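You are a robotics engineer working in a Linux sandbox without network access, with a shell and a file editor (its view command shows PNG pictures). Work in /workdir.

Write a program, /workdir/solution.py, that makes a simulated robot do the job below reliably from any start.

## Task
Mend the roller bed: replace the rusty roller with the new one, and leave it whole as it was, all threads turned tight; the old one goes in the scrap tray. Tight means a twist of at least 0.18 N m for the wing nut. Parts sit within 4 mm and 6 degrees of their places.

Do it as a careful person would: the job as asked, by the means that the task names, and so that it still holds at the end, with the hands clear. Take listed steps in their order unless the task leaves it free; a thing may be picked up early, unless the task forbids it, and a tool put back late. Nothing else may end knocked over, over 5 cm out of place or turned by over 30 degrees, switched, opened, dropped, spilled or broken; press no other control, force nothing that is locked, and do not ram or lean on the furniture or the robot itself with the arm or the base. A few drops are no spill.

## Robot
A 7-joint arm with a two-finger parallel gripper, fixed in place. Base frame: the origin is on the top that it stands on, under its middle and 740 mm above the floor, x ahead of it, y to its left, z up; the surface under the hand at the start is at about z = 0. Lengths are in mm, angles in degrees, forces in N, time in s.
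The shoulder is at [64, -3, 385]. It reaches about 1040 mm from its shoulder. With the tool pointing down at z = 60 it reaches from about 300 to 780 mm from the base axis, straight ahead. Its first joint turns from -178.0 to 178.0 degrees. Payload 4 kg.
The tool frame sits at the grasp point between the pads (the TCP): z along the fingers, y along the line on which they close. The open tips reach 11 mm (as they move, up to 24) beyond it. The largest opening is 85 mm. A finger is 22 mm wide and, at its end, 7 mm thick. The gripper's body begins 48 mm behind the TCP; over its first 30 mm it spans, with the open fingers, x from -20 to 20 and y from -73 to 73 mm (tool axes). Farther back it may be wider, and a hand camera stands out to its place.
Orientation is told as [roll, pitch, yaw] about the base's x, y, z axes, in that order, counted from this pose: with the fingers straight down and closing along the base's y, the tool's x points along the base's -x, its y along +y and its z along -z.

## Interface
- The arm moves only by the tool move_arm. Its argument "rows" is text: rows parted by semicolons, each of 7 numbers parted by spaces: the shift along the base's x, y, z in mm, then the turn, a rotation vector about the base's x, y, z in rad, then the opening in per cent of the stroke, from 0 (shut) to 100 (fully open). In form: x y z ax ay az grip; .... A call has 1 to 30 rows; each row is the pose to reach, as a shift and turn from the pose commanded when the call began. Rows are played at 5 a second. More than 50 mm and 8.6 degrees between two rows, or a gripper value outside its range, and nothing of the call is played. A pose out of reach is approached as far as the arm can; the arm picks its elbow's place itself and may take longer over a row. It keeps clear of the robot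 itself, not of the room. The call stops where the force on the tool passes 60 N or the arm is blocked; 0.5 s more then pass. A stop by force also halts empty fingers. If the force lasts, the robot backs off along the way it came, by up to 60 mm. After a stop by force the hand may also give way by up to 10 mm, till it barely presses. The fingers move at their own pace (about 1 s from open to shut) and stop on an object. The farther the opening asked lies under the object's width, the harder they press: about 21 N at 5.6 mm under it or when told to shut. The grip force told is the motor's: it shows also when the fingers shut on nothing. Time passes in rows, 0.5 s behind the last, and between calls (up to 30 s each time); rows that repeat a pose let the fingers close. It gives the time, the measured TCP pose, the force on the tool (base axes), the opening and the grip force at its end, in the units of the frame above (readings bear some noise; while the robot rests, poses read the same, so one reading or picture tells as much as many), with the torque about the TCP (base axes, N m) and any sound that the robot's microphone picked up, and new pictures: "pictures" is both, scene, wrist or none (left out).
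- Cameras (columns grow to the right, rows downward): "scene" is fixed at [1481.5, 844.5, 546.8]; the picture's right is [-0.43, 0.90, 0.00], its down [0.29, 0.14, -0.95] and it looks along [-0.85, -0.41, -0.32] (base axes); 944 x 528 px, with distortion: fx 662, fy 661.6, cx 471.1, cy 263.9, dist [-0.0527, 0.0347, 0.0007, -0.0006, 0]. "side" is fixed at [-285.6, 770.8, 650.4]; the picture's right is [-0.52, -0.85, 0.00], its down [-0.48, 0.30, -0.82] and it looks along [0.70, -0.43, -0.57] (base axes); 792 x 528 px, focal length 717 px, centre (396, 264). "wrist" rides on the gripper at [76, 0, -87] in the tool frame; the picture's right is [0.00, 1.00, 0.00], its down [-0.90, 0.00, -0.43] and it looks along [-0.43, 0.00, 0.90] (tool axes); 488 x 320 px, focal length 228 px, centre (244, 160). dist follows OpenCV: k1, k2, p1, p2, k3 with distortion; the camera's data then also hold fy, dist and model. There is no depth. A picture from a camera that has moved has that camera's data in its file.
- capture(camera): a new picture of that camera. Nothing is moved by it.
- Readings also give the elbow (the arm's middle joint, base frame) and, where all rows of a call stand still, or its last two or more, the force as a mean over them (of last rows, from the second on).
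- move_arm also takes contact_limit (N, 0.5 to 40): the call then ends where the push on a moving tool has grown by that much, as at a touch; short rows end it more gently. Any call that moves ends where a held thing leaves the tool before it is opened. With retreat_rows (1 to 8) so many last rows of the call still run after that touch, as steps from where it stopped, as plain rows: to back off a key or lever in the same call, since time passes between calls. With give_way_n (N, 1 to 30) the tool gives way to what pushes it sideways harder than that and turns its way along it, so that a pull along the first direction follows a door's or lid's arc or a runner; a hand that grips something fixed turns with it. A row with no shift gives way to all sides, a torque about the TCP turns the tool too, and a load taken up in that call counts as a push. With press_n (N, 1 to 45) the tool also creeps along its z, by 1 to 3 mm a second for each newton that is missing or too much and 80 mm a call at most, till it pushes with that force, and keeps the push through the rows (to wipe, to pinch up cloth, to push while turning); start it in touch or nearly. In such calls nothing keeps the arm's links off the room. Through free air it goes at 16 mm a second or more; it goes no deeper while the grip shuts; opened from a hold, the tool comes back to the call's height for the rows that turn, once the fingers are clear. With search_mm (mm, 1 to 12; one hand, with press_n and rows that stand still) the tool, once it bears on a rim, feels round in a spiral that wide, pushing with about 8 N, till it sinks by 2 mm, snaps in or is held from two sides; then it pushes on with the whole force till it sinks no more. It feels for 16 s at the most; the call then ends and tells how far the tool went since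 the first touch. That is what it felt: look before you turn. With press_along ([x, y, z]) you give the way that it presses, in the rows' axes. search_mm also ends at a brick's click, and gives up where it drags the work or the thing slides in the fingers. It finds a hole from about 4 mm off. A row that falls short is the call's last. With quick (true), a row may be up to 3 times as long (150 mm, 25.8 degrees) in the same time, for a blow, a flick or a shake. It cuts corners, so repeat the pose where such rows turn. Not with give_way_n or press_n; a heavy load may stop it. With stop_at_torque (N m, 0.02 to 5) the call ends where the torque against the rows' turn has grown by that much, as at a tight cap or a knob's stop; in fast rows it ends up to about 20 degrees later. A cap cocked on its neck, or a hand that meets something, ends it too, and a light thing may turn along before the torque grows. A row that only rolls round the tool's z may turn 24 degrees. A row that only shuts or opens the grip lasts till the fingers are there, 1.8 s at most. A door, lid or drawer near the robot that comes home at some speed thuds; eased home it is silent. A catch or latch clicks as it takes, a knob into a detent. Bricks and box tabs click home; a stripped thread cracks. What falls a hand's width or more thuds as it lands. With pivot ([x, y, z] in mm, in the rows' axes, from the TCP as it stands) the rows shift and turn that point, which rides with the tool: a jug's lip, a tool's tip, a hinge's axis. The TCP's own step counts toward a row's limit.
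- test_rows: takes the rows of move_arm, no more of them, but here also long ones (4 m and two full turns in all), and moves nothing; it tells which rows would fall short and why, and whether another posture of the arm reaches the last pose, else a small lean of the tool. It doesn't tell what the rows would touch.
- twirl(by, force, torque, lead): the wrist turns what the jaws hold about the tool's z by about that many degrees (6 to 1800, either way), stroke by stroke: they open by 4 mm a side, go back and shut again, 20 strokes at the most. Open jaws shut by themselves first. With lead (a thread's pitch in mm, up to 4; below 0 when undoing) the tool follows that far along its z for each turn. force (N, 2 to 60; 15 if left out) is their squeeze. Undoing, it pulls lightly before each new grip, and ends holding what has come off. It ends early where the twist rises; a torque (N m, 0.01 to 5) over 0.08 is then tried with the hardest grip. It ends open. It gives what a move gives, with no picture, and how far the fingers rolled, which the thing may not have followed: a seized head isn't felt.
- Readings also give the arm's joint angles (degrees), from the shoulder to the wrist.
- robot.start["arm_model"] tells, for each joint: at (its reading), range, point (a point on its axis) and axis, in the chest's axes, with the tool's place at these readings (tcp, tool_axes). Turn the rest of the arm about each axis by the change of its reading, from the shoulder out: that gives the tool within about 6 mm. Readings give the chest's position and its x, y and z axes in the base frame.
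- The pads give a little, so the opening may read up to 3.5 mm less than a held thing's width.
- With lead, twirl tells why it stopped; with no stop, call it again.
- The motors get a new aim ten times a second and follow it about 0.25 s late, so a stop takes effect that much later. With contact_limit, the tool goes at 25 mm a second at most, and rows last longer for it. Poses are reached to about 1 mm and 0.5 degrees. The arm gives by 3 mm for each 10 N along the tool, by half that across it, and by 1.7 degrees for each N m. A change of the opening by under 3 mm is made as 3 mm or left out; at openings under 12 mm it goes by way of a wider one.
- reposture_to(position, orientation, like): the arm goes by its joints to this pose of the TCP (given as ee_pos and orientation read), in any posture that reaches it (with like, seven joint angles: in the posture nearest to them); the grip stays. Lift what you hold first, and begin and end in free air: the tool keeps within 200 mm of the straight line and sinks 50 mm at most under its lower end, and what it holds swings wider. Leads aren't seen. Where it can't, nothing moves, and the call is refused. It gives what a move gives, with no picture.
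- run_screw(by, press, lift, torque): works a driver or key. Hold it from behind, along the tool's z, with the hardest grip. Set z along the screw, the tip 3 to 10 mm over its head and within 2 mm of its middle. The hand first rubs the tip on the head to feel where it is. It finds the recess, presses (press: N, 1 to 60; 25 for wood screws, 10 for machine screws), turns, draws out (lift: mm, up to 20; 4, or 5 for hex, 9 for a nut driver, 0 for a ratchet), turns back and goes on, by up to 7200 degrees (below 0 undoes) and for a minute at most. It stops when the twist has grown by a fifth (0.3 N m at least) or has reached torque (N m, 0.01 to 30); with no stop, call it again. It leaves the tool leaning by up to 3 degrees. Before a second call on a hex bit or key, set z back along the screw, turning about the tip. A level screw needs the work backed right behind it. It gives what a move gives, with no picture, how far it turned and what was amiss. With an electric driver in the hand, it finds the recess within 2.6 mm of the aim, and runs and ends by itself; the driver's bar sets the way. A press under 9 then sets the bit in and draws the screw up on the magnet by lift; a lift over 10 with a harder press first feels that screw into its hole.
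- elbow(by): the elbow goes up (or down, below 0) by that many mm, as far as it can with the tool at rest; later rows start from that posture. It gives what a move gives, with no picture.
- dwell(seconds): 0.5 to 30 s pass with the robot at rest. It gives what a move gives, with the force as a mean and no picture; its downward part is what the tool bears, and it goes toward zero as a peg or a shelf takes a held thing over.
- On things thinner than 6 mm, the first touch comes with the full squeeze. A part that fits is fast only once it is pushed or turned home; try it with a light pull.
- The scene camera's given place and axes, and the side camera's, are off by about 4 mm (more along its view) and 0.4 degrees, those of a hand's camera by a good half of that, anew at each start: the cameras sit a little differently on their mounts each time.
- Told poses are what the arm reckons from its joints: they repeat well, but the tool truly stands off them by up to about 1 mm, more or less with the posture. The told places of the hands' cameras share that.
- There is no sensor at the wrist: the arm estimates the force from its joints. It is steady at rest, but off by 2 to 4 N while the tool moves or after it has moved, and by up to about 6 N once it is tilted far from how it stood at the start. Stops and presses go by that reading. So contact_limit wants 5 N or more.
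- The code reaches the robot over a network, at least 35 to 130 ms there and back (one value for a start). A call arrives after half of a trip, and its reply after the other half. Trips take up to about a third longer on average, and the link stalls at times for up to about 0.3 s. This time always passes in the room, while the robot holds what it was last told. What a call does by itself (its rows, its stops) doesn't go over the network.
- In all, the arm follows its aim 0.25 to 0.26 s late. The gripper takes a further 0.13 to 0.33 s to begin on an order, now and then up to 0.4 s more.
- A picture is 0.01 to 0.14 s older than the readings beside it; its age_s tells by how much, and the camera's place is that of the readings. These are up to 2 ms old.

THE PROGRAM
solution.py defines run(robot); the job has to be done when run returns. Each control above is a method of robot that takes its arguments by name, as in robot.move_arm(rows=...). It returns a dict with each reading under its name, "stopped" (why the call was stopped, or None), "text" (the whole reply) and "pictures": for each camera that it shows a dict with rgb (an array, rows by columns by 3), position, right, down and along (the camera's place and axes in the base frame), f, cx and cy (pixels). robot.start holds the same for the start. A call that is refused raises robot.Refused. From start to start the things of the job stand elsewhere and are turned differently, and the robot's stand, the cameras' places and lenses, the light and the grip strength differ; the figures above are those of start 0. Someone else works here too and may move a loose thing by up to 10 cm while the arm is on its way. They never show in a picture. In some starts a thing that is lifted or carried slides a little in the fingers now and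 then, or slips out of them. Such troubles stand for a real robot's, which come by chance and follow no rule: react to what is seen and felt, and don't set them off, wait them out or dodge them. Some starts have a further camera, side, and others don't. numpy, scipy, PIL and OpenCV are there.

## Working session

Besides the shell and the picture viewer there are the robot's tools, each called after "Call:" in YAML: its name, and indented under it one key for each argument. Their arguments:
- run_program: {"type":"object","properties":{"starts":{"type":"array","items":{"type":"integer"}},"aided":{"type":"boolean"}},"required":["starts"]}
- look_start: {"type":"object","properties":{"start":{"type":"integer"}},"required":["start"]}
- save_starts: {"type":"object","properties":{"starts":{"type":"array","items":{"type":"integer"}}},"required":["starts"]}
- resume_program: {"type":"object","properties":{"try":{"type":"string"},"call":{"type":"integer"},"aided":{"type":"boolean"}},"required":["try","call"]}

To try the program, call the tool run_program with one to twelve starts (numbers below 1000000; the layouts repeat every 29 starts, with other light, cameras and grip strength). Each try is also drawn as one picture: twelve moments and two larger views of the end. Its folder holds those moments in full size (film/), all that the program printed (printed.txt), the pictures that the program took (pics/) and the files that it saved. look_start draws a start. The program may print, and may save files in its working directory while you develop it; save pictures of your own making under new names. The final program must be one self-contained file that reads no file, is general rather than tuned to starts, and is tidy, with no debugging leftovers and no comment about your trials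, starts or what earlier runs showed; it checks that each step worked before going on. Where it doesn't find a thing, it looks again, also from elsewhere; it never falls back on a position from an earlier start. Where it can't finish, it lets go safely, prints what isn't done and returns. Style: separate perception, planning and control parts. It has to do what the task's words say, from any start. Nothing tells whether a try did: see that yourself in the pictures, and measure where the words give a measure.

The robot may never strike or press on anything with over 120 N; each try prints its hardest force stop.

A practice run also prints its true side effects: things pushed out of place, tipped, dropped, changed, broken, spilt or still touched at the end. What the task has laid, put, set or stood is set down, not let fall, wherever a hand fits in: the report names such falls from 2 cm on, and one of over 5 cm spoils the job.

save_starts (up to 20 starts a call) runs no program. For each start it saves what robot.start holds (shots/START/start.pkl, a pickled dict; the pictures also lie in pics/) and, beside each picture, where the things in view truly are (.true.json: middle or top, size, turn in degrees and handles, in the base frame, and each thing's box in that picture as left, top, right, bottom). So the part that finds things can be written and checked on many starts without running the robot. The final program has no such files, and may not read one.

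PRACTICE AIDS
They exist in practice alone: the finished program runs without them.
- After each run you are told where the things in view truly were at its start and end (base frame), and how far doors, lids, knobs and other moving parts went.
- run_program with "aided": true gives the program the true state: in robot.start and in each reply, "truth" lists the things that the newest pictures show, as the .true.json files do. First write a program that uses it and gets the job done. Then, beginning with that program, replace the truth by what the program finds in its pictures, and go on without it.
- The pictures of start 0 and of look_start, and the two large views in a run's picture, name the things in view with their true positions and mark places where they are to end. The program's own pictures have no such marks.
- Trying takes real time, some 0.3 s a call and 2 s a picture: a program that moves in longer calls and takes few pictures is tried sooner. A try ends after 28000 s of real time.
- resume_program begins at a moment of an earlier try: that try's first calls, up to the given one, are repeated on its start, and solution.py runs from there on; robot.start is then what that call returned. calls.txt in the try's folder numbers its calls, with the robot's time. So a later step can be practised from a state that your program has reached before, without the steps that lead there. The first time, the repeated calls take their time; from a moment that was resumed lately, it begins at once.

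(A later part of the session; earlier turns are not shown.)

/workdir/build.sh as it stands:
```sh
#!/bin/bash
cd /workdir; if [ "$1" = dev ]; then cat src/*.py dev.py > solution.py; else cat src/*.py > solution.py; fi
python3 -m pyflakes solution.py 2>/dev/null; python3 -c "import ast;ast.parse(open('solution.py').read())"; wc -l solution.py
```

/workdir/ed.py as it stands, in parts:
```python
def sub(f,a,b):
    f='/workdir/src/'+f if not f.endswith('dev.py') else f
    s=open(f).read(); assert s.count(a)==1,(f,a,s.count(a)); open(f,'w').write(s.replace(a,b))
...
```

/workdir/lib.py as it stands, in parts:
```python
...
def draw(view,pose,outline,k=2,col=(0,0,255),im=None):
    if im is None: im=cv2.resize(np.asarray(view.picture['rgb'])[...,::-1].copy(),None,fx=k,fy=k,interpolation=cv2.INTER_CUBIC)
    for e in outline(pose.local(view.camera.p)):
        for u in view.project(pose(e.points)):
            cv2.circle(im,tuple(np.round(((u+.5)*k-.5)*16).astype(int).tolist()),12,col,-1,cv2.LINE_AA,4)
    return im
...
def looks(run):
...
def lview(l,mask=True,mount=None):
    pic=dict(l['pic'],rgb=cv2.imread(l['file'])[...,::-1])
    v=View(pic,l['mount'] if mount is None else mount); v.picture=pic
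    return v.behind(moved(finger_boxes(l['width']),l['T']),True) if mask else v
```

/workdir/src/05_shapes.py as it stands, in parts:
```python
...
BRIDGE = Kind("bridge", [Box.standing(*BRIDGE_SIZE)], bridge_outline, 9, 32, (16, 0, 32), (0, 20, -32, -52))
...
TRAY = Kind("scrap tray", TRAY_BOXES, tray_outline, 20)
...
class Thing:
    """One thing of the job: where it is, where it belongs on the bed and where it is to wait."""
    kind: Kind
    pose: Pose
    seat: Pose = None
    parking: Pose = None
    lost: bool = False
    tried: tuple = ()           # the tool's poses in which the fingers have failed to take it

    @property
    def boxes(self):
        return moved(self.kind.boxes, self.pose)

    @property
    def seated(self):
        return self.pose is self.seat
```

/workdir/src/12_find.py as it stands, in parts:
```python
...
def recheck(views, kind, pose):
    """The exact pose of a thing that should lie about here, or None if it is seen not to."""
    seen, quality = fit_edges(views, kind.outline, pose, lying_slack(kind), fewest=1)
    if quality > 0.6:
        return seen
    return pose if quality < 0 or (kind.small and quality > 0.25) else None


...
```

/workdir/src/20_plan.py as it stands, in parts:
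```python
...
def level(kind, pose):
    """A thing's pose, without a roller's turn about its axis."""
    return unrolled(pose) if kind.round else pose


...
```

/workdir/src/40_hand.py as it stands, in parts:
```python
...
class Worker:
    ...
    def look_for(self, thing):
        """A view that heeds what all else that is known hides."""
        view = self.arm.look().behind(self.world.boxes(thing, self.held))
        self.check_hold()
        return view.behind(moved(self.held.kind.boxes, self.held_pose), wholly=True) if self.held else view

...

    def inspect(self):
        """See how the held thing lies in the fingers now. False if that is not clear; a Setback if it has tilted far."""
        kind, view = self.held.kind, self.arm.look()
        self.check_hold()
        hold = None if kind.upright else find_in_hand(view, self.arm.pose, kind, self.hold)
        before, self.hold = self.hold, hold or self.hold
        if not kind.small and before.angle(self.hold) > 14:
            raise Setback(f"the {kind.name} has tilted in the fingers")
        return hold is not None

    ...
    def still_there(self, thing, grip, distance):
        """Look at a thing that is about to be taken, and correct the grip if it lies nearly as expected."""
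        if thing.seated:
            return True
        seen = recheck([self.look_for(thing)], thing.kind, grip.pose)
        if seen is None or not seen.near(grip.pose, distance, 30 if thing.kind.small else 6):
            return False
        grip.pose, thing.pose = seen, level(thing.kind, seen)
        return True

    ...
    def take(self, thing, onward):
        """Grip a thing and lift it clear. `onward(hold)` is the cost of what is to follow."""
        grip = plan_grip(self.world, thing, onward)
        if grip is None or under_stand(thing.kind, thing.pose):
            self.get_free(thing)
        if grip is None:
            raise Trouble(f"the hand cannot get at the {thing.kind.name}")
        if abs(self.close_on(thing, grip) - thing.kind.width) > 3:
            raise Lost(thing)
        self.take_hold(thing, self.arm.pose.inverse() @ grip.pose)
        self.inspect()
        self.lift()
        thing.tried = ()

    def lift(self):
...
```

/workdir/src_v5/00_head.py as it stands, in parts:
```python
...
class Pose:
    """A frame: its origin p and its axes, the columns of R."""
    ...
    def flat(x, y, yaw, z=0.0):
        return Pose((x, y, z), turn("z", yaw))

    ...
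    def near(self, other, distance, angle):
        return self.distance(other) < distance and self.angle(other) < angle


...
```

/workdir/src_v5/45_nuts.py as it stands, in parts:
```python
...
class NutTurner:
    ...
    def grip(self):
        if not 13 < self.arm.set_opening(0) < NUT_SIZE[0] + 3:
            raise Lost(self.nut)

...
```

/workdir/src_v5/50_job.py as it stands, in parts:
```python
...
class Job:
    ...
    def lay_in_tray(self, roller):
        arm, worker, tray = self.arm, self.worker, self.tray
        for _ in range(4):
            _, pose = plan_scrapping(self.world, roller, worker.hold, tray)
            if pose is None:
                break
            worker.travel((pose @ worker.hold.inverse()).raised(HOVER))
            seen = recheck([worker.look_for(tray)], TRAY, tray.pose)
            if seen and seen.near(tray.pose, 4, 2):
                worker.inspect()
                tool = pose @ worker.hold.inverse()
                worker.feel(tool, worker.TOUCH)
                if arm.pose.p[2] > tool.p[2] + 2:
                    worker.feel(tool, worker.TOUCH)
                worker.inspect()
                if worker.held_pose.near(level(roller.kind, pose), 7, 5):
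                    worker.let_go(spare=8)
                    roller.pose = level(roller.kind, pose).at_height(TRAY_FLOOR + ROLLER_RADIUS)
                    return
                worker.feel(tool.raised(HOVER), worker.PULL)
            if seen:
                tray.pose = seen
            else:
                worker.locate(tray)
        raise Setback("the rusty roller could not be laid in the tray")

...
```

```bash
cd /workdir && grep -n "stand_up bridge #223" -B8 -A42 runs/052_start142/log.txt | cut -c1-200; grep -n "stand_up bridge #256" -A8 runs/052_start137/log.txt | cut -c1-200; cat > t54.py <<'E'
from lib import *
L=looks('052_start142'); ims=[]
for n in [n for n in L if 223<n<252][:6]:
    v=lview(L[n]); ims.append(draw(v,Pose.flat(272,20,58),BRIDGE.outline,k=1)); print(n)
while len(ims)%3: ims.append(0*ims[0])
cv2.imwrite('v/a.png',np.vstack([np.hstack(ims[i:i+3]) for i in range(0,len(ims),3)]))
E
python3 t54.py
```

```text
75-  > park  #198
76-    inspect #202 True q0.89 [-16.4  -0.2  32.3][ 0.3  0.1 -0.2] ERR [-1.  -0.5  0.2] yaw 0.3 tilt 0
77-    #204 t398 [155.6 350.2  32.1] F [0.0, -0.2, -1.0] Tz 0.04 w 31.7 stopped in row 2: the force on the tool changed by as much as was asked; the commanded pose now lies on the ro 
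78-    inspect #205 True q0.83 [-17.7  -0.5  26.6][ 0.2  3.9 -0.6] ERR [-0.8 -0.7  5.5] yaw -0.1 tilt 0
79-    inspect #215 True q1.00 [-17.   -0.6  31.7][ 0.2  0.9 -0.2] ERR [ 1.   0.3 -0. ] yaw 0.3 tilt 4
80-    #217 t420 [311.1 -10.6  32. ] F [0.0, 0.4, -0.4] Tz 0.03 w 31.7 stopped in row 2: the force on the tool changed by as much as was asked; the commanded pose now lies on the ro 
81-    inspect #218 True q0.88 [-17.6  -0.6  30.8][ 0.2  2.3 -0.1] ERR [0.9 0.8 1.3] yaw 0.1 tilt 0
82-    > let_go  #218
83:> stand_up bridge #223
84-  > take bridge #223
85-    still_there #228 False q0.00 [322.1   2.1   0. ][   0.     0.  -127.9] ERR [ 49.3 -17.3   0. ] yaw -5.9 tilt 0
86-    ! Lost('the bridge is not where it should be')
87-  ! Lost('the bridge is not where it should be')
88-> back_off  #228
89-> locate bridge #229
90-  =  [271.6  20.4   0.2][   0.     0.  -122.1] ERR [-0.4  0.4  0.2] yaw -0.1 tilt 0
91-> stand_up bridge #246
92-  > take bridge #246
93-    still_there #250 False q0.47 [271.6  20.4   0.2][   0.     0.  -122.1] ERR [-1.2  0.9  0.2] yaw -0.1 tilt 0
94-    ! Lost('the bridge is not where it should be')
95-  ! Lost('the bridge is not where it should be')
96-> back_off  #250
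97-> locate bridge #251
98-  =  [271.6  20.4   0.3][   0.     0.  -122.1] ERR [-0.4  0.4  0.3] yaw -0.1 tilt 0
99-> stand_up bridge #268
100-  > take bridge #268
101-    still_there #272 False q0.47 [271.6  20.4   0.3][   0.     0.  -122.1] ERR [-1.3  0.9  0.3] yaw -0.1 tilt 0
102-    ! Lost('the bridge is not where it should be')
103-  ! Lost('the bridge is not where it should be')
104-> back_off  #272
105-> locate bridge #273
106-  =  [271.7  20.4   0.3][   0.     0.  -122.1] ERR [-0.3  0.4  0.3] yaw -0.1 tilt 0
107-> stand_up bridge #286
108-  > take bridge #286
109-    still_there #290 False q0.44 [271.7  20.4   0.3][   0.     0.  -122.1] ERR [-1.1  0.9  0.3] yaw -0.1 tilt 0
110-    ! Lost('the bridge is not where it should be')
111-  ! Lost('the bridge is not where it should be')
112-> back_off  #290
113-> locate bridge #291
114-  =  [271.4  20.3   0.3][   0.     0.  -122.1] ERR [-0.6  0.3  0.3] yaw -0.1 tilt 0
115-> stand_up bridge #308
116-  > take bridge #308
117-    still_there #312 False q0.45 [271.4  20.3   0.3][   0.     0.  -122.1] ERR [-1.5  0.8  0.3] yaw -0.1 tilt 0
118-    ! Lost('the bridge is not where it should be')
119-  ! Lost('the bridge is not where it should be')
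120-> back_off  #312
121-> locate bridge #313
122-  =  [271.6  20.2   0.4][   0.    0. -122.] ERR [-0.4  0.2  0.4] yaw -0.0 tilt 0
123-> stand_up bridge #327
124-  > take bridge #327
125-    still_there #339 False q0.45 [271.6  20.2   0.4][   0.    0. -122.] ERR [-1.3  0.8  0.4] yaw -0.0 tilt 0
90:> stand_up bridge #256
91-  > take bridge #256
92-    still_there #260 False q0.00 [ 594.7 -474.3    0.5][  0.   0. 154.] ERR [25.7 52.7  0.5] yaw 8.0 tilt 90
93-    ! Lost('the bridge is not where it should be')
94-  ! Lost('the bridge is not where it should be')
95-> back_off  #260
96-> locate bridge #261
97-  = TOPPLED [ 569.5 -526.6    0.3][  0.    0.  146.2] ERR [0.5 0.4 0.3] yaw 0.2 tilt 90
98-> stand_up bridge #272
228
233
240
246
250
```

View /workdir/v/a.png

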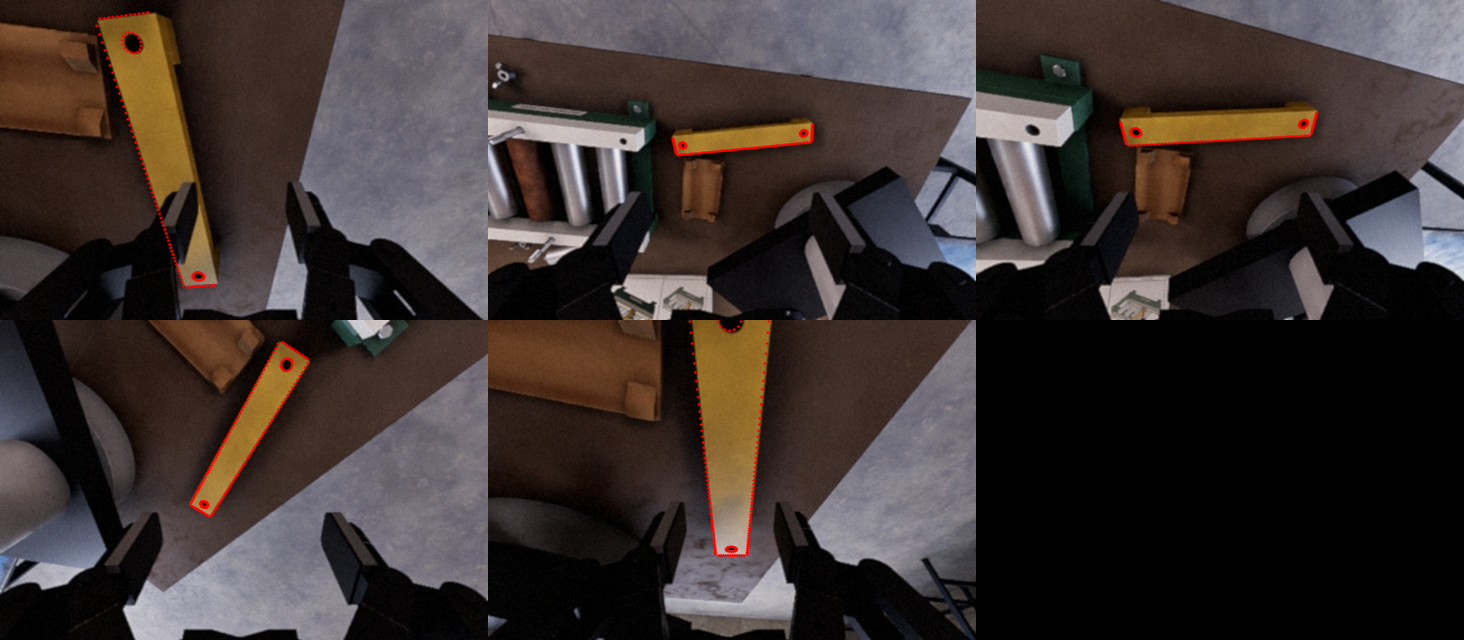

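```bash
cd /workdir && PYTHONPATH=. python3 - <<'E'
from ed import *
sub('05_shapes.py','''    tried: tuple = ()           # the tool's poses in which the fingers have failed to take it
''','''    missed_at: Pose = None      # the pose in which a close look has failed to show it
    tried: tuple = ()           # the tool's poses in which the fingers have failed to take it
''')
sub('40_hand.py','''    def inspect(self):''','''    def confirm(self, thing, pose, distance, angle):
        """The exact pose of a thing that lies nearly as expected, or None.

        If a search has found it just where a close look had missed it, that look is a poor one, as in glare.
        """
        seen = recheck([self.look_for(thing)], thing.kind, pose)
        if seen and seen.near(pose, distance, angle):
            return seen
        found_again, thing.missed_at = thing.missed_at and thing.pose.near(thing.missed_at, 4, 4), thing.pose
        return pose if found_again else None

    def inspect(self):''')
sub('40_hand.py','''        seen = recheck([self.look_for(thing)], thing.kind, grip.pose)
        if seen is None or not seen.near(grip.pose, distance, 30 if thing.kind.small else 6):
            return False
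        grip.pose, thing.pose = seen, level(thing.kind, seen)
        return True''','''        seen = self.confirm(thing, grip.pose, distance, 30 if thing.kind.small else 6)
        if seen:
            grip.pose, thing.pose = seen, level(thing.kind, seen)
        return seen is not None''')
sub('40_hand.py','''        thing.tried = ()
''','''        thing.tried, thing.missed_at = (), None
''')
sub('50_job.py','seen = recheck([worker.look_for(tray)], TRAY, tray.pose)','seen = worker.confirm(tray, tray.pose, 30, 20)')
E
grep -h "still_there" runs/04[4-9]*/log.txt runs/05*/log.txt | grep False | sed 's/.*False//' | awk '{print}' | sed 's/\[[^]]*\]\[[^]]*\]//' | sort | uniq -c | sort -k2 | tail -45
```

```text
      1  q0.00  ERR [ 49.3 -17.3   0. ] yaw -5.9 tilt 0
      1  q0.00  ERR [-72.4 -19.3  -0.2] yaw -2.5 tilt 0
      1  q0.00  ERR [-77.6 -27.   -0.4] yaw -0.4 tilt 0
      1  q0.00  ERR [25.7 52.7  0.5] yaw 8.0 tilt 90
      1  q0.13  ERR [ -3.9 -29.8  -1.3] yaw -1.7 tilt 24
      1  q0.25  ERR [11.2  5.7 -0. ] yaw -0.4 tilt 180
      1  q0.44  ERR [-1.1  0.9  0.3] yaw -0.1 tilt 0
      1  q0.44  ERR [-1.2  0.9  0.4] yaw -0.1 tilt 0
      1  q0.44  ERR [-1.4  0.8  0.3] yaw -0.1 tilt 0
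      2  q0.45  ERR [-1.2  0.8  0.3] yaw -0.1 tilt 0
      1  q0.45  ERR [-1.3  0.8  0.4] yaw -0.0 tilt 0
      1  q0.45  ERR [-1.3  1.1  0.3] yaw -0.1 tilt 0
      1  q0.45  ERR [-1.5  0.8  0.3] yaw -0.1 tilt 0
      1  q0.46  ERR [-1.2  0.8  0.3] yaw -0.1 tilt 0
      1  q0.46  ERR [-1.4  0.6  0.3] yaw -0.1 tilt 0
      1  q0.47  ERR [-1.2  0.9  0.2] yaw -0.1 tilt 0
      1  q0.47  ERR [-1.3  0.7  0.1] yaw -0.1 tilt 0
      1  q0.47  ERR [-1.3  0.9  0.3] yaw -0.1 tilt 0
      1  q0.51  ERR [  2.9  -1.  -16.4] yaw 0.1 tilt 180
      1  q0.51  ERR [ -3.3   4.3 -19.5] yaw -0.8 tilt 180
      1  q0.52  ERR [ 0.6  3.5 -8.9] yaw -0.3 tilt 90
      1  q0.53  ERR [  3.4  -1.9 -19. ] yaw 0.4 tilt 180
      1  q0.53  ERR [  3.8  -2.5 -15.7] yaw 0.1 tilt 180
      1  q0.54  ERR [  2.   -1.5 -16.8] yaw -0.1 tilt 180
      1  q0.54  ERR [  3.2  -2.3 -16.7] yaw -0.1 tilt 180
      1  q0.54  ERR [-3.4  7.   0. ] yaw -0.3 tilt 180
      1  q0.55  ERR [  4.5  -3.4 -17.1] yaw 0.3 tilt 180
      1  q0.55  ERR [ 0.3  1.2 -2.7] yaw -0.4 tilt 152
      1  q0.56  ERR [ 0.6  0.8 -2. ] yaw -0.6 tilt 143
      1  q0.57  ERR [ 0.5  0.6 -1.8] yaw -0.4 tilt 143
      1  q0.58  ERR [ -4.5   4.9 -21.7] yaw -0.7 tilt 180
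      1  q0.74  ERR [ 0.5  1.2 -2.3] yaw -0.5 tilt 143
      1  q0.77  ERR [ 2.3  2.1 -2. ] yaw -0.5 tilt 143
```

```bash
cd /workdir; cat drop.sh dev_drop.py; ./drop.sh 0.25 3 "wing nut side guide bridge new roller rusty roller"; tail -3 solution.py
```

```text
#!/bin/bash
# usage: drop.sh chance most which
./build.sh dev >/dev/null; echo "CHANCE, MOST, WHICH = $1, $2, '$3'" >> solution.py; cat dev_drop.py >> solution.py

# ---- induced drops (development) ----
_R = np.random.default_rng(); _D = dict(left=None, who=None, count={})
_follow = Arm.follow
def _follow2(self, poses, **k):
    w = _S['job'].worker; poses = list(poses)
    if w.held is None or 'stop_at_torque' in k:
        if w.held is None: _D['who'] = None
        return _follow(self, poses, **k)
    if _D['who'] is not w.held:
        _D['who'] = w.held; n = _D['count'].get(w.held, 0)
        _D['left'] = _R.uniform(20, 300) if self.aim.p[2] < 200 and _R.random() < CHANCE and n < MOST and w.held.kind.name in WHICH else 1e9
    at = self.aim
    for i, p in enumerate(poses):
        d = at.distance(p)
        if d > _D['left']:
            _follow(self, poses[:i] + [at.toward(p, _D['left'] / d)], **k)
            _D['count'][w.held] = _D['count'].get(w.held, 0) + 1; _D['left'] = 1e9
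            self.opening = self.width + 14
            rest = poses[i:i + 3]; rest = rest if rest[-1].p[2] >= self.aim.p[2] - 1 else [self.aim]
            _follow(self, rest); self.play([self.STILL] * 2); self.set_opening(0)
            return False
        _D['left'] -= d; at = p
    return _follow(self, poses, **k)
Arm.follow = _follow2
        _D['left'] -= d; at = p
    return _follow(self, poses, **k)
Arm.follow = _follow2
```

Call:
run_program:
  starts: [142,144,145,146,147,148,149,150]
  aided: true

```text
start 142: the program ran to its end; ended at 1101 s after 595 calls; force stops 0; side effects: none; picture: runs/053_start142/film.png
truly, at the start (base frame, mm): roller middle [342.0, 229.0, 47.0], turned 45.0 degrees; roller middle [387.0, 274.0, 47.0], turned 45.0 degrees; new roller middle [276.0, 418.0, 19.0], turned 158.0 degrees; roller middle [478.0, 365.0, 47.0], turned 45.0 degrees; side guide middle [477.0, 230.0, 68.0], turned 45.0 degrees; side guide middle [343.0, 364.0, 68.0], turned 45.0 degrees; gauge bridge middle [410.0, 297.0, 97.0], turned 45.0 degrees; wing nut middle [477.0, 230.0, 123.0], turned 45.0 degrees; wing nut middle [343.0, 364.0, 123.0], turned 45.0 degrees; rusty roller middle [433.0, 320.0, 47.0], turned 45.0 degrees; bed scrap top [652.0, 588.0, 4.0], turned 17.0 degrees; leaflet middle [98.0, 507.0, 133.0], turned 50.0 degrees
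truly, at the end (base frame, mm): roller middle [342.0, 229.0, 47.0], turned 45.0 degrees; roller middle [387.0, 274.0, 47.0], turned 45.0 degrees; new roller middle [432.0, 320.0, 47.0], turned -135.0 degrees; roller middle [478.0, 365.0, 47.0], turned 45.0 degrees; side guide middle [477.0, 230.0, 68.0], turned 45.0 degrees; side guide middle [343.0, 364.0, 68.0], turned 45.0 degrees; gauge bridge middle [410.0, 298.0, 97.0], turned 45.0 degrees; wing nut middle [477.0, 230.0, 123.0], turned -100.0 degrees; wing nut middle [343.0, 364.0, 123.0], turned 107.0 degrees; rusty roller middle [657.0, 589.0, 23.0], turned 18.0 degrees; bed scrap top [652.0, 588.0, 4.0], turned 17.0 degrees; leaflet middle [98.0, 507.0, 133.0], turned 50.0 degrees
The roller bed is mended.
DROP rusty roller #254 z117; back #254; locate rusty roller #256; back #284; locate rusty roller #285; back #336; locate side guide #337; DROP wing nut is  #487 z163; back #487; locate wing nut #489; back #593 calls 596 t 1101.1

start 144: the program ran to its end; ended at 1893 s after 1049 calls; force stops 0; side effects: none; picture: runs/053_start144/film.png
truly, at the start (base frame, mm): roller middle [546.0, 380.0, 47.0], turned 180.0 degrees; roller middle [482.0, 380.0, 47.0], turned 180.0 degrees; new roller middle [683.0, 360.0, 27.0], turned 180.0 degrees; roller middle [354.0, 380.0, 47.0], turned 180.0 degrees; side guide middle [450.0, 475.0, 68.0], turned -180.0 degrees; side guide middle [450.0, 285.0, 68.0], turned -180.0 degrees; gauge bridge middle [450.0, 380.0, 97.0], turned -180.0 degrees; wing nut middle [450.0, 475.0, 123.0], turned -180.0 degrees; wing nut middle [450.0, 285.0, 123.0], turned -180.0 degrees; rusty roller middle [418.0, 380.0, 47.0], turned 180.0 degrees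; bed scrap top [167.0, 325.0, 4.0], turned 170.0 degrees; leaflet middle [551.0, 94.0, 133.0], turned 173.0 degrees
truly, at the end (base frame, mm): roller middle [547.0, 380.0, 47.0], turned 180.0 degrees; roller middle [481.0, 380.0, 47.0], turned -180.0 degrees; new roller middle [418.0, 381.0, 47.0], turned 180.0 degrees; roller middle [354.0, 380.0, 47.0], turned 180.0 degrees; side guide middle [450.0, 475.0, 68.0], turned -180.0 degrees; side guide middle [451.0, 285.0, 68.0], turned -180.0 degrees; gauge bridge middle [449.0, 380.0, 97.0], turned -180.0 degrees; wing nut middle [523.0, 523.0, 11.0], turned -91.0 degrees; wing nut middle [319.0, 419.0, 17.0], turned 83.0 degrees; rusty roller middle [165.0, 325.0, 23.0], turned 170.0 degrees; bed scrap top [167.0, 325.0, 4.0], turned 170.0 degrees; scrap tray middle [167.0, 325.0, 20.0], turned 170.0 degrees; leaflet middle [551.0, 88.0, 133.0], turned 173.0 degrees
Stopped: the hand cannot get at the wing nut. Not done: turn a wing nut on and tight; turn a wing nut on and tight.
DROP wing nut is  #100 z165; back #100; locate wing nut #102; stand_up wing nut #111; get_free wing nut #111; back #130; locate wing nut #132; stand_up wing nut #141; get_free wing nut #141; back #154; locate wing nut #156; stand_up wing nut #165; stand_up wing nut #186; locate wing nut #211; DROP bridge is no #328 z165; back #328; locate bridge #330; stand_up bridge #339; locate bridge #359; stand_up bridge #374; locate bridge #394; DROP bridge is no #423 z150; back #423; locate bridge #425; stand_up bridge #434; locate bridge #457; stand_up bridge #473; locate bridge #503; REPOSTURE #520; DROP side guide i #553 z163; back #553; locate side guide #555; stand_up side guide #568; get_free side guide #568; back #589; locate side guide #591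; stand_up side guide #604; DROP side guide i #622 z152; back #622; locate side guide #624; stand_up side guide #633; DROP side guide i #649 z152; back #649; locate side guide #651; back #670; locate side guide #671; back #688; locate side guide #689; back #705; locate side guide #706; back #721; locate side guide #722; get_free side guide #731; back #747; locate side guide #749; DROP new roller i #834 z71; back #834; locate new roller #836; DROP side guide i #904 z167; back #904; locate side guide #906; stand_up side guide #919; locate side guide #939; DROP wing nut is  #1034 z164; back #1034; locate wing nut #1036; get_free wing nut #1047; back #1047 calls 1050 t 1893.4

start 145: the program ran to its end; ended at 1279 s after 683 calls; force stops 0; side effects: none; picture: runs/053_start145/film.png
truly, at the start (base frame, mm): roller middle [546.0, 380.0, 47.0], turned 180.0 degrees; roller middle [482.0, 380.0, 47.0], turned 180.0 degrees; new roller middle [683.0, 360.0, 27.0], turned 180.0 degrees; roller middle [354.0, 380.0, 47.0], turned 180.0 degrees; side guide middle [450.0, 475.0, 68.0], turned -180.0 degrees; side guide middle [450.0, 285.0, 68.0], turned -180.0 degrees; gauge bridge middle [450.0, 380.0, 97.0], turned -180.0 degrees; wing nut middle [450.0, 475.0, 123.0], turned -180.0 degrees; wing nut middle [450.0, 285.0, 123.0], turned -180.0 degrees; rusty roller middle [418.0, 380.0, 47.0], turned 180.0 degrees; bed scrap top [128.0, 301.0, 4.0], turned -178.0 degrees; leaflet middle [530.0, 53.0, 133.0], turned -178.0 degrees
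truly, at the end (base frame, mm): roller middle [546.0, 380.0, 47.0], turned 180.0 degrees; roller middle [482.0, 380.0, 47.0], turned 180.0 degrees; new roller middle [418.0, 381.0, 47.0], turned 180.0 degrees; roller middle [354.0, 380.0, 47.0], turned 180.0 degrees; side guide middle [450.0, 476.0, 68.0], turned 180.0 degrees; side guide middle [450.0, 285.0, 68.0], turned -180.0 degrees; gauge bridge middle [450.0, 380.0, 97.0], turned -180.0 degrees; wing nut middle [450.0, 475.0, 123.0], turned -76.0 degrees; wing nut middle [450.0, 285.0, 123.0], turned -100.0 degrees; rusty roller middle [129.0, 302.0, 23.0], turned -178.0 degrees; bed scrap top [128.0, 301.0, 4.0], turned -178.0 degrees; scrap tray middle [128.0, 301.0, 20.0], turned -178.0 degrees
The roller bed is mended.
DROP wing nut is  #184 z165; back #184; locate wing nut #186; stand_up wing nut #195; get_free wing nut #195; back #207; locate wing nut #209; stand_up wing nut #218; get_free wing nut #218; back #229; locate wing nut #231; stand_up wing nut #240; back #248; locate wing nut #250; get_free wing nut #259; back #270; locate wing nut #272; DROP side guide i #412 z166; back #412; locate side guide #414; DROP wing nut is  #503 z165; back #503; locate wing nut #505; back #681 calls 684 t 1279.1

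start 146: the program ran to its end; ended at 773 s after 417 calls; force stops 0; side effects: none; picture: runs/053_start146/film.png
truly, at the start (base frame, mm): roller middle [272.0, 371.0, 47.0], turned 45.0 degrees; roller middle [317.0, 416.0, 47.0], turned 45.0 degrees; new roller middle [161.0, 288.0, 27.0], turned 45.0 degrees; roller middle [407.0, 506.0, 47.0], turned 45.0 degrees; side guide middle [407.0, 371.0, 68.0], turned 45.0 degrees; side guide middle [272.0, 506.0, 68.0], turned 45.0 degrees; gauge bridge middle [339.0, 438.0, 97.0], turned 45.0 degrees; wing nut middle [407.0, 371.0, 123.0], turned 45.0 degrees; wing nut middle [272.0, 506.0, 123.0], turned 45.0 degrees; rusty roller middle [362.0, 461.0, 47.0], turned 45.0 degrees; bed scrap top [469.0, 721.0, 4.0], turned 20.0 degrees; leaflet middle [27.0, 558.0, 133.0], turned 41.0 degrees
truly, at the end (base frame, mm): roller middle [272.0, 371.0, 47.0], turned 45.0 degrees; roller middle [317.0, 416.0, 47.0], turned 45.0 degrees; new roller middle [161.0, 288.0, 27.0], turned 45.0 degrees; roller middle [408.0, 507.0, 47.0], turned 45.0 degrees; side guide middle [407.0, 371.0, 68.0], turned 45.0 degrees; side guide middle [272.0, 506.0, 68.0], turned 45.0 degrees; gauge bridge middle [586.0, 548.0, 15.0], turned 107.0 degrees; wing nut middle [396.0, 285.0, 11.0], turned 104.0 degrees; wing nut middle [196.0, 518.0, 11.0], turned -56.0 degrees; rusty roller middle [362.0, 461.0, 47.0], turned 45.0 degrees; bed scrap top [525.0, 682.0, 4.0], turned 17.0 degrees; scrap tray middle [525.0, 682.0, 20.0], turned 17.0 degrees
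Stopped: the bridge could not be set down. Not done: take off the bridge; take off a side guide; take off a side guide; lay the rusty roller in the scrap tray; fit the new roller; put back a side guide; put back a side guide; put back the bridge; turn a wing nut on and tight; turn a wing nut on and tight.
DROP wing nut is  #106 z104; back #106; locate wing nut #108; DROP wing nut is  #218 z58; back #218; locate wing nut #220; DROP bridge is no #244 z165; back #244; locate bridge #246; DROP bridge is no #269 z166; back #269; locate bridge #271; stand_up bridge #281; get_free bridge #281; back #291; stand_up bridge #300; back #334; locate bridge #336; stand_up bridge #345; back #379; locate bridge #381; stand_up bridge #391; back #414 calls 418 t 773.4

start 147: the program ran to its end; ended at 1427 s after 785 calls; force stops 0; side effects: none; picture: runs/053_start147/film.png
truly, at the start (base frame, mm): roller middle [655.0, -188.0, 47.0], turned 135.0 degrees; roller middle [610.0, -143.0, 47.0], turned 135.0 degrees; new roller middle [737.0, -298.0, 27.0], turned 135.0 degrees; roller middle [519.0, -52.0, 47.0], turned 135.0 degrees; side guide middle [654.0, -53.0, 68.0], turned 135.0 degrees; side guide middle [520.0, -187.0, 68.0], turned 135.0 degrees; gauge bridge middle [587.0, -120.0, 97.0], turned 135.0 degrees; wing nut middle [654.0, -53.0, 123.0], turned 135.0 degrees; wing nut middle [520.0, -187.0, 123.0], turned 135.0 degrees; rusty roller middle [564.0, -97.0, 47.0], turned 135.0 degrees; bed scrap top [323.0, 165.0, 4.0], turned 134.0 degrees; leaflet middle [327.0, -231.0, 133.0], turned 142.0 degrees
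truly, at the end (base frame, mm): roller middle [654.0, -188.0, 47.0], turned -45.0 degrees; roller middle [610.0, -143.0, 47.0], turned 135.0 degrees; new roller middle [565.0, -97.0, 47.0], turned 135.0 degrees; roller middle [519.0, -52.0, 47.0], turned 135.0 degrees; side guide middle [654.0, -54.0, 68.0], turned 135.0 degrees; side guide middle [520.0, -187.0, 68.0], turned 135.0 degrees; gauge bridge middle [587.0, -120.0, 97.0], turned 135.0 degrees; wing nut middle [654.0, -53.0, 123.0], turned -136.0 degrees; wing nut middle [520.0, -187.0, 123.0], turned 30.0 degrees; rusty roller middle [321.0, 167.0, 23.0], turned 134.0 degrees; bed scrap top [323.0, 165.0, 4.0], turned 134.0 degrees; leaflet middle [327.0, -231.0, 133.0], turned 142.0 degrees
The roller bed is mended.
DROP bridge is no #209 z165; back #209; locate bridge #211; DROP new roller i #318 z155; back #318; locate new roller #320; back #345; DROP new roller i #371 z147; back #371; locate new roller #373; back #453; locate bridge #454; DROP wing nut is  #584 z205; back #584; locate wing nut #586; stand_up wing nut #595; stand_up wing nut #615; DROP wing nut is  #642 z45; back #642; locate wing nut #644; stand_up wing nut #658; locate wing nut #688; back #783 calls 786 t 1427.3

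start 148: the program ran to its end; ended at 1007 s after 565 calls; force stops 0; side effects: none; picture: runs/053_start148/film.png
truly, at the start (base frame, mm): roller middle [342.0, 300.0, 47.0], turned 45.0 degrees; roller middle [387.0, 345.0, 47.0], turned 45.0 degrees; new roller middle [232.0, 217.0, 27.0], turned 45.0 degrees; roller middle [478.0, 436.0, 47.0], turned 45.0 degrees; side guide middle [477.0, 301.0, 68.0], turned 45.0 degrees; side guide middle [343.0, 435.0, 68.0], turned 45.0 degrees; gauge bridge middle [410.0, 368.0, 97.0], turned 45.0 degrees; wing nut middle [477.0, 301.0, 123.0], turned 45.0 degrees; wing nut middle [343.0, 435.0, 123.0], turned 45.0 degrees; rusty roller middle [433.0, 390.0, 47.0], turned 45.0 degrees; bed scrap top [597.0, 575.0, 4.0], turned 33.0 degrees; leaflet middle [252.0, 656.0, 133.0], turned 44.0 degrees
truly, at the end (base frame, mm): roller middle [342.0, 300.0, 47.0], turned 45.0 degrees; roller middle [387.0, 345.0, 47.0], turned 45.0 degrees; new roller middle [433.0, 391.0, 47.0], turned -135.0 degrees; roller middle [478.0, 436.0, 47.0], turned 45.0 degrees; side guide middle [478.0, 301.0, 68.0], turned 45.0 degrees; side guide middle [343.0, 436.0, 68.0], turned 45.0 degrees; gauge bridge middle [410.0, 368.0, 97.0], turned 45.0 degrees; wing nut middle [477.0, 301.0, 123.0], turned -89.0 degrees; wing nut middle [343.0, 435.0, 123.0], turned 88.0 degrees; rusty roller middle [596.0, 574.0, 23.0], turned 33.0 degrees; bed scrap top [597.0, 575.0, 4.0], turned 33.0 degrees; leaflet middle [252.0, 656.0, 133.0], turned 44.0 degrees; scrap tray middle [597.0, 575.0, 20.0], turned 33.0 degrees
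The roller bed is mended.
DROP new roller i #276 z176; back #276; locate new roller #278; back #468; locate wing nut #469; back #563 calls 566 t 1006.6

start 149: the program ran to its end; ended at 994 s after 560 calls; force stops 0; side effects: none; picture: runs/053_start149/film.png
truly, at the start (base frame, mm): roller middle [546.0, 380.0, 47.0], turned 180.0 degrees; roller middle [482.0, 380.0, 47.0], turned 180.0 degrees; new roller middle [683.0, 360.0, 27.0], turned 180.0 degrees; roller middle [354.0, 380.0, 47.0], turned 180.0 degrees; side guide middle [450.0, 475.0, 68.0], turned -180.0 degrees; side guide middle [450.0, 285.0, 68.0], turned -180.0 degrees; gauge bridge middle [450.0, 380.0, 97.0], turned -180.0 degrees; wing nut middle [450.0, 475.0, 123.0], turned -180.0 degrees; wing nut middle [450.0, 285.0, 123.0], turned -180.0 degrees; rusty roller middle [418.0, 380.0, 47.0], turned 180.0 degrees; bed scrap top [130.0, 292.0, 4.0], turned 151.0 degrees; scrap tray middle [130.0, 292.0, 20.0], turned 151.0 degrees
truly, at the end (base frame, mm): roller middle [546.0, 380.0, 47.0], turned 180.0 degrees; roller middle [482.0, 380.0, 47.0], turned 180.0 degrees; new roller middle [417.0, 381.0, 47.0], turned -180.0 degrees; roller middle [354.0, 380.0, 47.0], turned 180.0 degrees; side guide middle [450.0, 476.0, 68.0], turned 180.0 degrees; side guide middle [451.0, 285.0, 68.0], turned 180.0 degrees; gauge bridge middle [450.0, 381.0, 97.0], turned 180.0 degrees; wing nut middle [450.0, 475.0, 123.0], turned -78.0 degrees; wing nut middle [450.0, 285.0, 123.0], turned -74.0 degrees; rusty roller middle [122.0, 316.0, 23.0], turned 151.0 degrees; bed scrap top [130.0, 292.0, 4.0], turned 151.0 degrees; scrap tray middle [130.0, 292.0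, 20.0], turned 151.0 degrees; leaflet middle [533.0, 64.0, 133.0], turned -177.0 degrees
The roller bed is mended.
DROP wing nut is  #372 z165; back #372; locate wing nut #374; back #558 calls 561 t 993.6

start 150: the program ran to its end; ended at 752 s after 419 calls; force stops 0; side effects: none; picture: runs/053_start150/film.png
truly, at the start (base frame, mm): roller middle [271.0, 371.0, 47.0], turned 45.0 degrees; roller middle [317.0, 416.0, 47.0], turned 45.0 degrees; new roller middle [161.0, 288.0, 27.0], turned 45.0 degrees; roller middle [407.0, 506.0, 47.0], turned 45.0 degrees; side guide middle [407.0, 371.0, 68.0], turned 45.0 degrees; side guide middle [272.0, 506.0, 68.0], turned 45.0 degrees; gauge bridge middle [339.0, 438.0, 97.0], turned 45.0 degrees; wing nut middle [407.0, 371.0, 123.0], turned 45.0 degrees; wing nut middle [272.0, 506.0, 123.0], turned 45.0 degrees; rusty roller middle [362.0, 461.0, 47.0], turned 45.0 degrees; bed scrap top [498.0, 649.0, 4.0], turned 44.0 degrees; leaflet middle [142.0, 677.0, 133.0], turned 52.0 degrees
truly, at the end (base frame, mm): roller middle [271.0, 370.0, 47.0], turned 45.0 degrees; roller middle [317.0, 416.0, 47.0], turned 45.0 degrees; new roller middle [294.0, 393.0, 66.0], turned 45.0 degrees; roller middle [407.0, 506.0, 47.0], turned 45.0 degrees; side guide middle [-21.0, 391.0, 14.0], turned 0.0 degrees; side guide middle [-21.0, 303.0, 14.0], turned -22.0 degrees; gauge bridge middle [259.0, 618.0, 15.0], turned -38.0 degrees; wing nut middle [493.0, 382.0, 11.0], turned 159.0 degrees; wing nut middle [155.0, 507.0, 8.0], turned -27.0 degrees; rusty roller middle [500.0, 650.0, 23.0], turned 44.0 degrees; bed scrap top [498.0, 649.0, 4.0], turned 44.0 degrees; leaflet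 middle [142.0, 677.0, 133.0], turned 52.0 degrees; scrap tray middle [498.0, 649.0, 20.0], turned 44.0 degrees
Stopped: the hand cannot get at the new roller. Not done: fit the new roller; put back a side guide; put back a side guide; put back the bridge; turn a wing nut on and tight; turn a wing nut on and tight.
DROP side guide i #221 z166; back #221; locate side guide #223; stand_up side guide #232; back #238; locate side guide #239; stand_up side guide #248; locate side guide #288; DROP new roller i #407 z155; back #407; locate new roller #409; get_free new roller #418; back #418 calls 420 t 751.7
```

```bash
cd /workdir; sed -n '/locate bridge #271/,$p' runs/053_start146/log.txt | cut -c1-170 | head -75; tail -8 runs/053_start144/log.txt | cut -c1-200; tail -8 runs/053_start150/log.txt | cut -c1-200; cat > t54.py <<'E'
from lib import *
import sys
ims=[]
for run,a,b,k in (('053_start144',1036,1050,3),('053_start150',409,420,3),('053_start146',271,300,3),('053_start146',301,415,3)):
    L=looks(run); ns=[n for n in L if a<n<b]; ns=ns[:k] if a<300 or a>400 else ns[-k:]; print(ns)
    ims+=[cv2.imread(L[n]['file']) for n in ns]
while len(ims)%3: ims.append(0*ims[0])
cv2.imwrite('v/a.png',np.vstack([np.hstack(ims[i:i+3]) for i in range(0,len(ims),3)]))
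E
python3 t54.py
```

```text
> locate bridge #271
  = TOPPLED [535.8 589.2   0.6][ 0.   0.  21.2] ERR [-0.2 -1.8  0.6] yaw 0.2 tilt 180
> stand_up bridge #281
  > take bridge #281
    > get_free bridge #281
      still_there #285 True q0.94 [536.1 589.8   0.4][ 0.   0.  20.9] ERR [ 0.2 -1.3  0.4] yaw -0.1 tilt 180
      still_there #288 True q1.00 [535.9 589.5   0.4][ 0.  0. 21.] ERR [-0.1 -1.6  0.4] yaw 0.0 tilt 180
      SHORT #291 [532.1 584.7 113.4][-169.8  -11.1   21.2] t: 562.0 | ee_pos: [532.1, 584.7, 113.4] | orientation: [-10.2, 11.1, -158.8] | force: [-0.1, 0.7, -8.2] | wris
      ! Blocked('the hand did not get through')
    ! Blocked('the hand did not get through')
  ! Blocked('the hand did not get through')
> back_off  #291
  SHORT #292 [536.1 589.4 175.6][-169.1  -12.1   21. ] t: 564.5 | ee_pos: [536.1, 589.4, 175.6] | orientation: [-10.9, 12.1, -159.0] | force: [-0.5, -0.3, -6.9] | wrist_t
> park  #292
  inspect #295 False q0.00 [-8.4  4.4 30.2][-10.9  12.3  -1.1] ERR [-1.5 -0.6 -2.3] yaw -2.4 tilt 170
  inspect #298 False q0.00 [-8.4  4.4 30.2][-10.9  12.3  -1.1] ERR [-1.9 -0.6 -2.8] yaw -2.5 tilt 170
  > let_go  #298
> stand_up bridge #300
  > take bridge #300
    still_there #304 True q0.98 [589.6 563.2  -0. ][ 0.   0.  16.3] ERR [-0.4 -0.9 -0. ] yaw -0.7 tilt 180
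    still_there #307 True q0.93 [589.6 563.4  -0.2][ 0.   0.  16.3] ERR [-0.4 -0.6 -0.2] yaw -0.7 tilt 180
    inspect #309 False q0.00 [ 9.2  0.1 33.2][-0.5  9.8  0.1] ERR [-0.4  1.3 -0.2] yaw 0.3 tilt 180
    > lift  #309
      SHORT #310 [569.5 550.6  42.7][178.6  -8.7  16.5] t: 592.6 | ee_pos: [569.5, 550.6, 42.7] | orientation: [1.4, 8.7, -163.5] | force: [-1.4, 0.8, -7.6] | wrist_torqu
      #312 t596 [570.2 553.7  39.9] F [1.1, 2.5, -8.5] Tz 0.15 w 34.8 stopped in row 1: the arm was blocked (hand on something outside); the commanded pose is now the mea
      SHORT #314 [571.5 551.7  47.3][177.9  -8.8  16.7] t: 598.0 | ee_pos: [571.5, 551.7, 47.3] | orientation: [2.1, 8.8, -163.3] | force: [-0.5, 1.0, -8.6] | wrist_torqu
      #316 t601 [568.7 551.3  37.5] F [-0.4, 1.2, -6.0] Tz 0.19 w 34.8 stopped in row 1: the arm was blocked (hand on something outside); the commanded pose is now the me
      SHORT #318 [570.3 551.9  46.9][177.6  -8.8  16.7] t: 603.3 | ee_pos: [570.3, 551.9, 46.9] | orientation: [2.4, 8.8, -163.3] | force: [0.9, 1.5, -7.7] | wrist_torque
      #320 t606 [568.4 550.7  39.2] F [-1.4, 0.8, -6.5] Tz -0.06 w 34.8 stopped in row 1: the arm was blocked (hand on something outside); the commanded pose is now the m
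      SHORT #322 [570.8 551.   45. ][178.2  -8.5  16.6] t: 608.7 | ee_pos: [570.8, 551.0, 45.0] | orientation: [1.8, 8.5, -163.4] | force: [0.1, 0.9, -7.0] | wrist_torque
      #324 t612 [569.7 553.   39.8] F [-0.3, 3.5, -8.5] Tz 0.01 w 34.8 stopped in row 1: the arm was blocked (hand on something outside); the commanded pose is now the me
      SHORT #326 [571.6 550.5  42.7][178.5  -8.6  16.5] t: 614.2 | ee_pos: [571.6, 550.5, 42.7] | orientation: [1.5, 8.6, -163.5] | force: [-0.7, 1.6, -7.1] | wrist_torqu
      #328 t617 [567.9 551.   38.9] F [-0.2, 2.8, -7.8] Tz 0.13 w 34.8 stopped in row 1: the arm was blocked (hand on something outside); the commanded pose is now the me
      SHORT #330 [570.2 552.6  46.7][177.7  -8.6  16.8] t: 619.7 | ee_pos: [570.2, 552.6, 46.7] | orientation: [2.3, 8.6, -163.2] | force: [-0.5, 1.1, -5.9] | wrist_torqu
      #332 t622 [569.3 550.9  37.7] F [1.2, 3.3, -6.4] Tz -0.07 w 34.8 stopped in row 1: the arm was blocked (hand on something outside); the commanded pose is now the me
      ! Lost('the bridge is not where it should be')
    ! Lost('the bridge is not where it should be')
  ! Lost('the bridge is not where it should be')
> back_off  #334
> locate bridge #336
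  = TOPPLED [589.3 559.2   0.6][ 0.   0.  16.5] ERR [-0.7 -1.8  0.6] yaw -0.5 tilt 180
> stand_up bridge #345
  > take bridge #345
    still_there #349 True q0.96 [589.7 559.7   0.6][ 0.   0.  16.5] ERR [-0.3 -1.3  0.6] yaw -0.5 tilt 180
    still_there #352 True q0.91 [589.7 559.8   0.3][ 0.   0.  16.5] ERR [-0.3 -1.2  0.3] yaw -0.5 tilt 180
    inspect #354 False q0.00 [ 9.3 -0.1 31.5][ 0.1  9.8 -0.2] ERR [-0.3  0.8  0.3] yaw -0.5 tilt 180
    > lift  #354
      SHORT #355 [571.1 548.4  45.1][178.   -8.9  17. ] t: 674.5 | ee_pos: [571.1, 548.4, 45.1] | orientation: [2.0, 8.9, -163.0] | force: [-0.6, 2.0, -7.8] | wrist_torqu
      #357 t677 [568.9 547.5  36.4] F [-1.2, 0.9, -7.6] Tz 0.13 w 34.8 stopped in row 1: the arm was blocked (hand on something outside); the commanded pose is now the me
      SHORT #359 [571.5 547.9  47.4][177.8  -8.9  17. ] t: 680.0 | ee_pos: [571.5, 547.9, 47.4] | orientation: [2.2, 8.9, -163.0] | force: [-0.5, 1.4, -7.3] | wrist_torqu
      #361 t683 [568.  548.5  39.1] F [0.3, 3.0, -7.7] Tz 0.2 w 34.8 stopped in row 1: the arm was blocked (hand on something outside); the commanded pose is now the meas
      SHORT #363 [570.4 547.3  45. ][177.9  -8.7  17.1] t: 685.2 | ee_pos: [570.4, 547.3, 45.0] | orientation: [2.1, 8.7, -162.9] | force: [-1.2, 1.6, -7.5] | wrist_torqu
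      #365 t688 [569.4 547.4  38.7] F [-0.4, 3.1, -6.4] Tz 0.07 w 34.8 stopped in row 1: the arm was blocked (hand on something outside); the commanded pose is now the me
      SHORT #367 [569.7 545.8  41.7][178.4  -8.5  17. ] t: 690.6 | ee_pos: [569.7, 545.8, 41.7] | orientation: [1.6, 8.5, -163.0] | force: [-1.0, 1.4, -6.7] | wrist_torqu
      #369 t694 [568.2 548.9  36.3] F [-2.2, 1.4, -7.9] Tz 0.3 w 34.8 stopped in row 1: the arm was blocked (hand on something outside); the commanded pose is now the mea
      SHORT #371 [574.4 546.6  47.8][177.8  -8.6  16.8] t: 696.3 | ee_pos: [574.4, 546.6, 47.8] | orientation: [2.2, 8.6, -163.2] | force: [-1.0, 0.7, -7.8] | wrist_torqu
      #373 t699 [566.4 549.1  39.3] F [0.5, 2.8, -8.2] Tz -0.01 w 34.8 stopped in row 1: the arm was blocked (hand on something outside); the commanded pose is now the me
      SHORT #375 [570.4 549.5  46.1][178.2  -8.7  16.6] t: 701.6 | ee_pos: [570.4, 549.5, 46.1] | orientation: [1.8, 8.7, -163.4] | force: [0.0, 1.9, -7.6] | wrist_torque
      #377 t704 [569.8 546.3  41.3] F [-0.1, 0.3, -5.9] Tz -0.05 w 34.8 stopped in row 1: the arm was blocked (hand on something outside); the commanded pose is now the m
      ! Lost('the bridge is not where it should be')
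    ! Lost('the bridge is not where it should be')
  ! Lost('the bridge is not where it should be')
> back_off  #379
> locate bridge #381
  = TOPPLED [590.  556.1   0.6][ 0.   0.  16.4] ERR [ 0.  -1.9  0.6] yaw -0.6 tilt 180
> stand_up bridge #391
  > take bridge #391
    still_there #395 True q1.00 [589.8 556.5   0.6][ 0.   0.  16.4] ERR [-0.2 -1.5  0.6] yaw -0.6 tilt 180
    still_there #398 True q0.97 [589.5 556.8   0.3][ 0.   0.  16.3] ERR [-0.5 -1.2  0.3] yaw -0.7 tilt 180
    inspect #400 False q0.00 [-24.5   0.8  21.6][-0.1 20.1 -0.1] ERR [-0.5 -0.3  0.3] yaw 0.3 tilt 180
    > lift  #400
      SHORT #401 [600.5 554.3  42.7][178.  -19.4  17. ] t: 751.1 | ee_pos: [600.5, 554.3, 42.7] | orientation: [2.0, 19.4, -163.0] | force: [-0.8, 3.2, -7.5] | wrist_torq
      #403 t754 [602.1 555.5  46.5] F [-0.4, 1.4, -7.6] Tz -0.03 w 34.8 stopped in row 1: the arm was blocked (hand on something outside); the commanded pose is now the m
      SHORT #405 [601.2 555.3  46.9][179.  -19.3  16.8] t: 756.0 | ee_pos: [601.2, 555.3, 46.9] | orientation: [1.0, 19.3, -163.2] | force: [-0.8, 2.2, -7.0] | wrist_torq
      #407 t759 [602.1 557.3  49.7] F [-0.8, 1.0, -7.4] Tz 0.02 w 34.8 stopped in row 1: the arm was blocked (hand on something outside); the commanded pose is now the me
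    > bring  #1047
      > take wing nut #1047
        > get_free wing nut #1047
        ! Trouble('the hand cannot get at the wing nut')
      ! Trouble('the hand cannot get at the wing nut')
    ! Trouble('the hand cannot get at the wing nut')
  ! Trouble('the hand cannot get at the wing nut')
> back_off  #1047
> locate new roller #409
  =  [294.7 392.5  64.7][  0.    1.2 135.9] ERR [ 0.7 -0.5 -1.3] yaw 0.9 tilt 3
> fit new roller #418
  > take new roller #418
    > get_free new roller #418
    ! Trouble('the hand cannot get at the new roller')
  ! Trouble('the hand cannot get at the new roller')
> back_off  #418
[1040, 1042, 1045]
[413, 416, 418]
[276, 279, 281]
[398, 400, 412]
```

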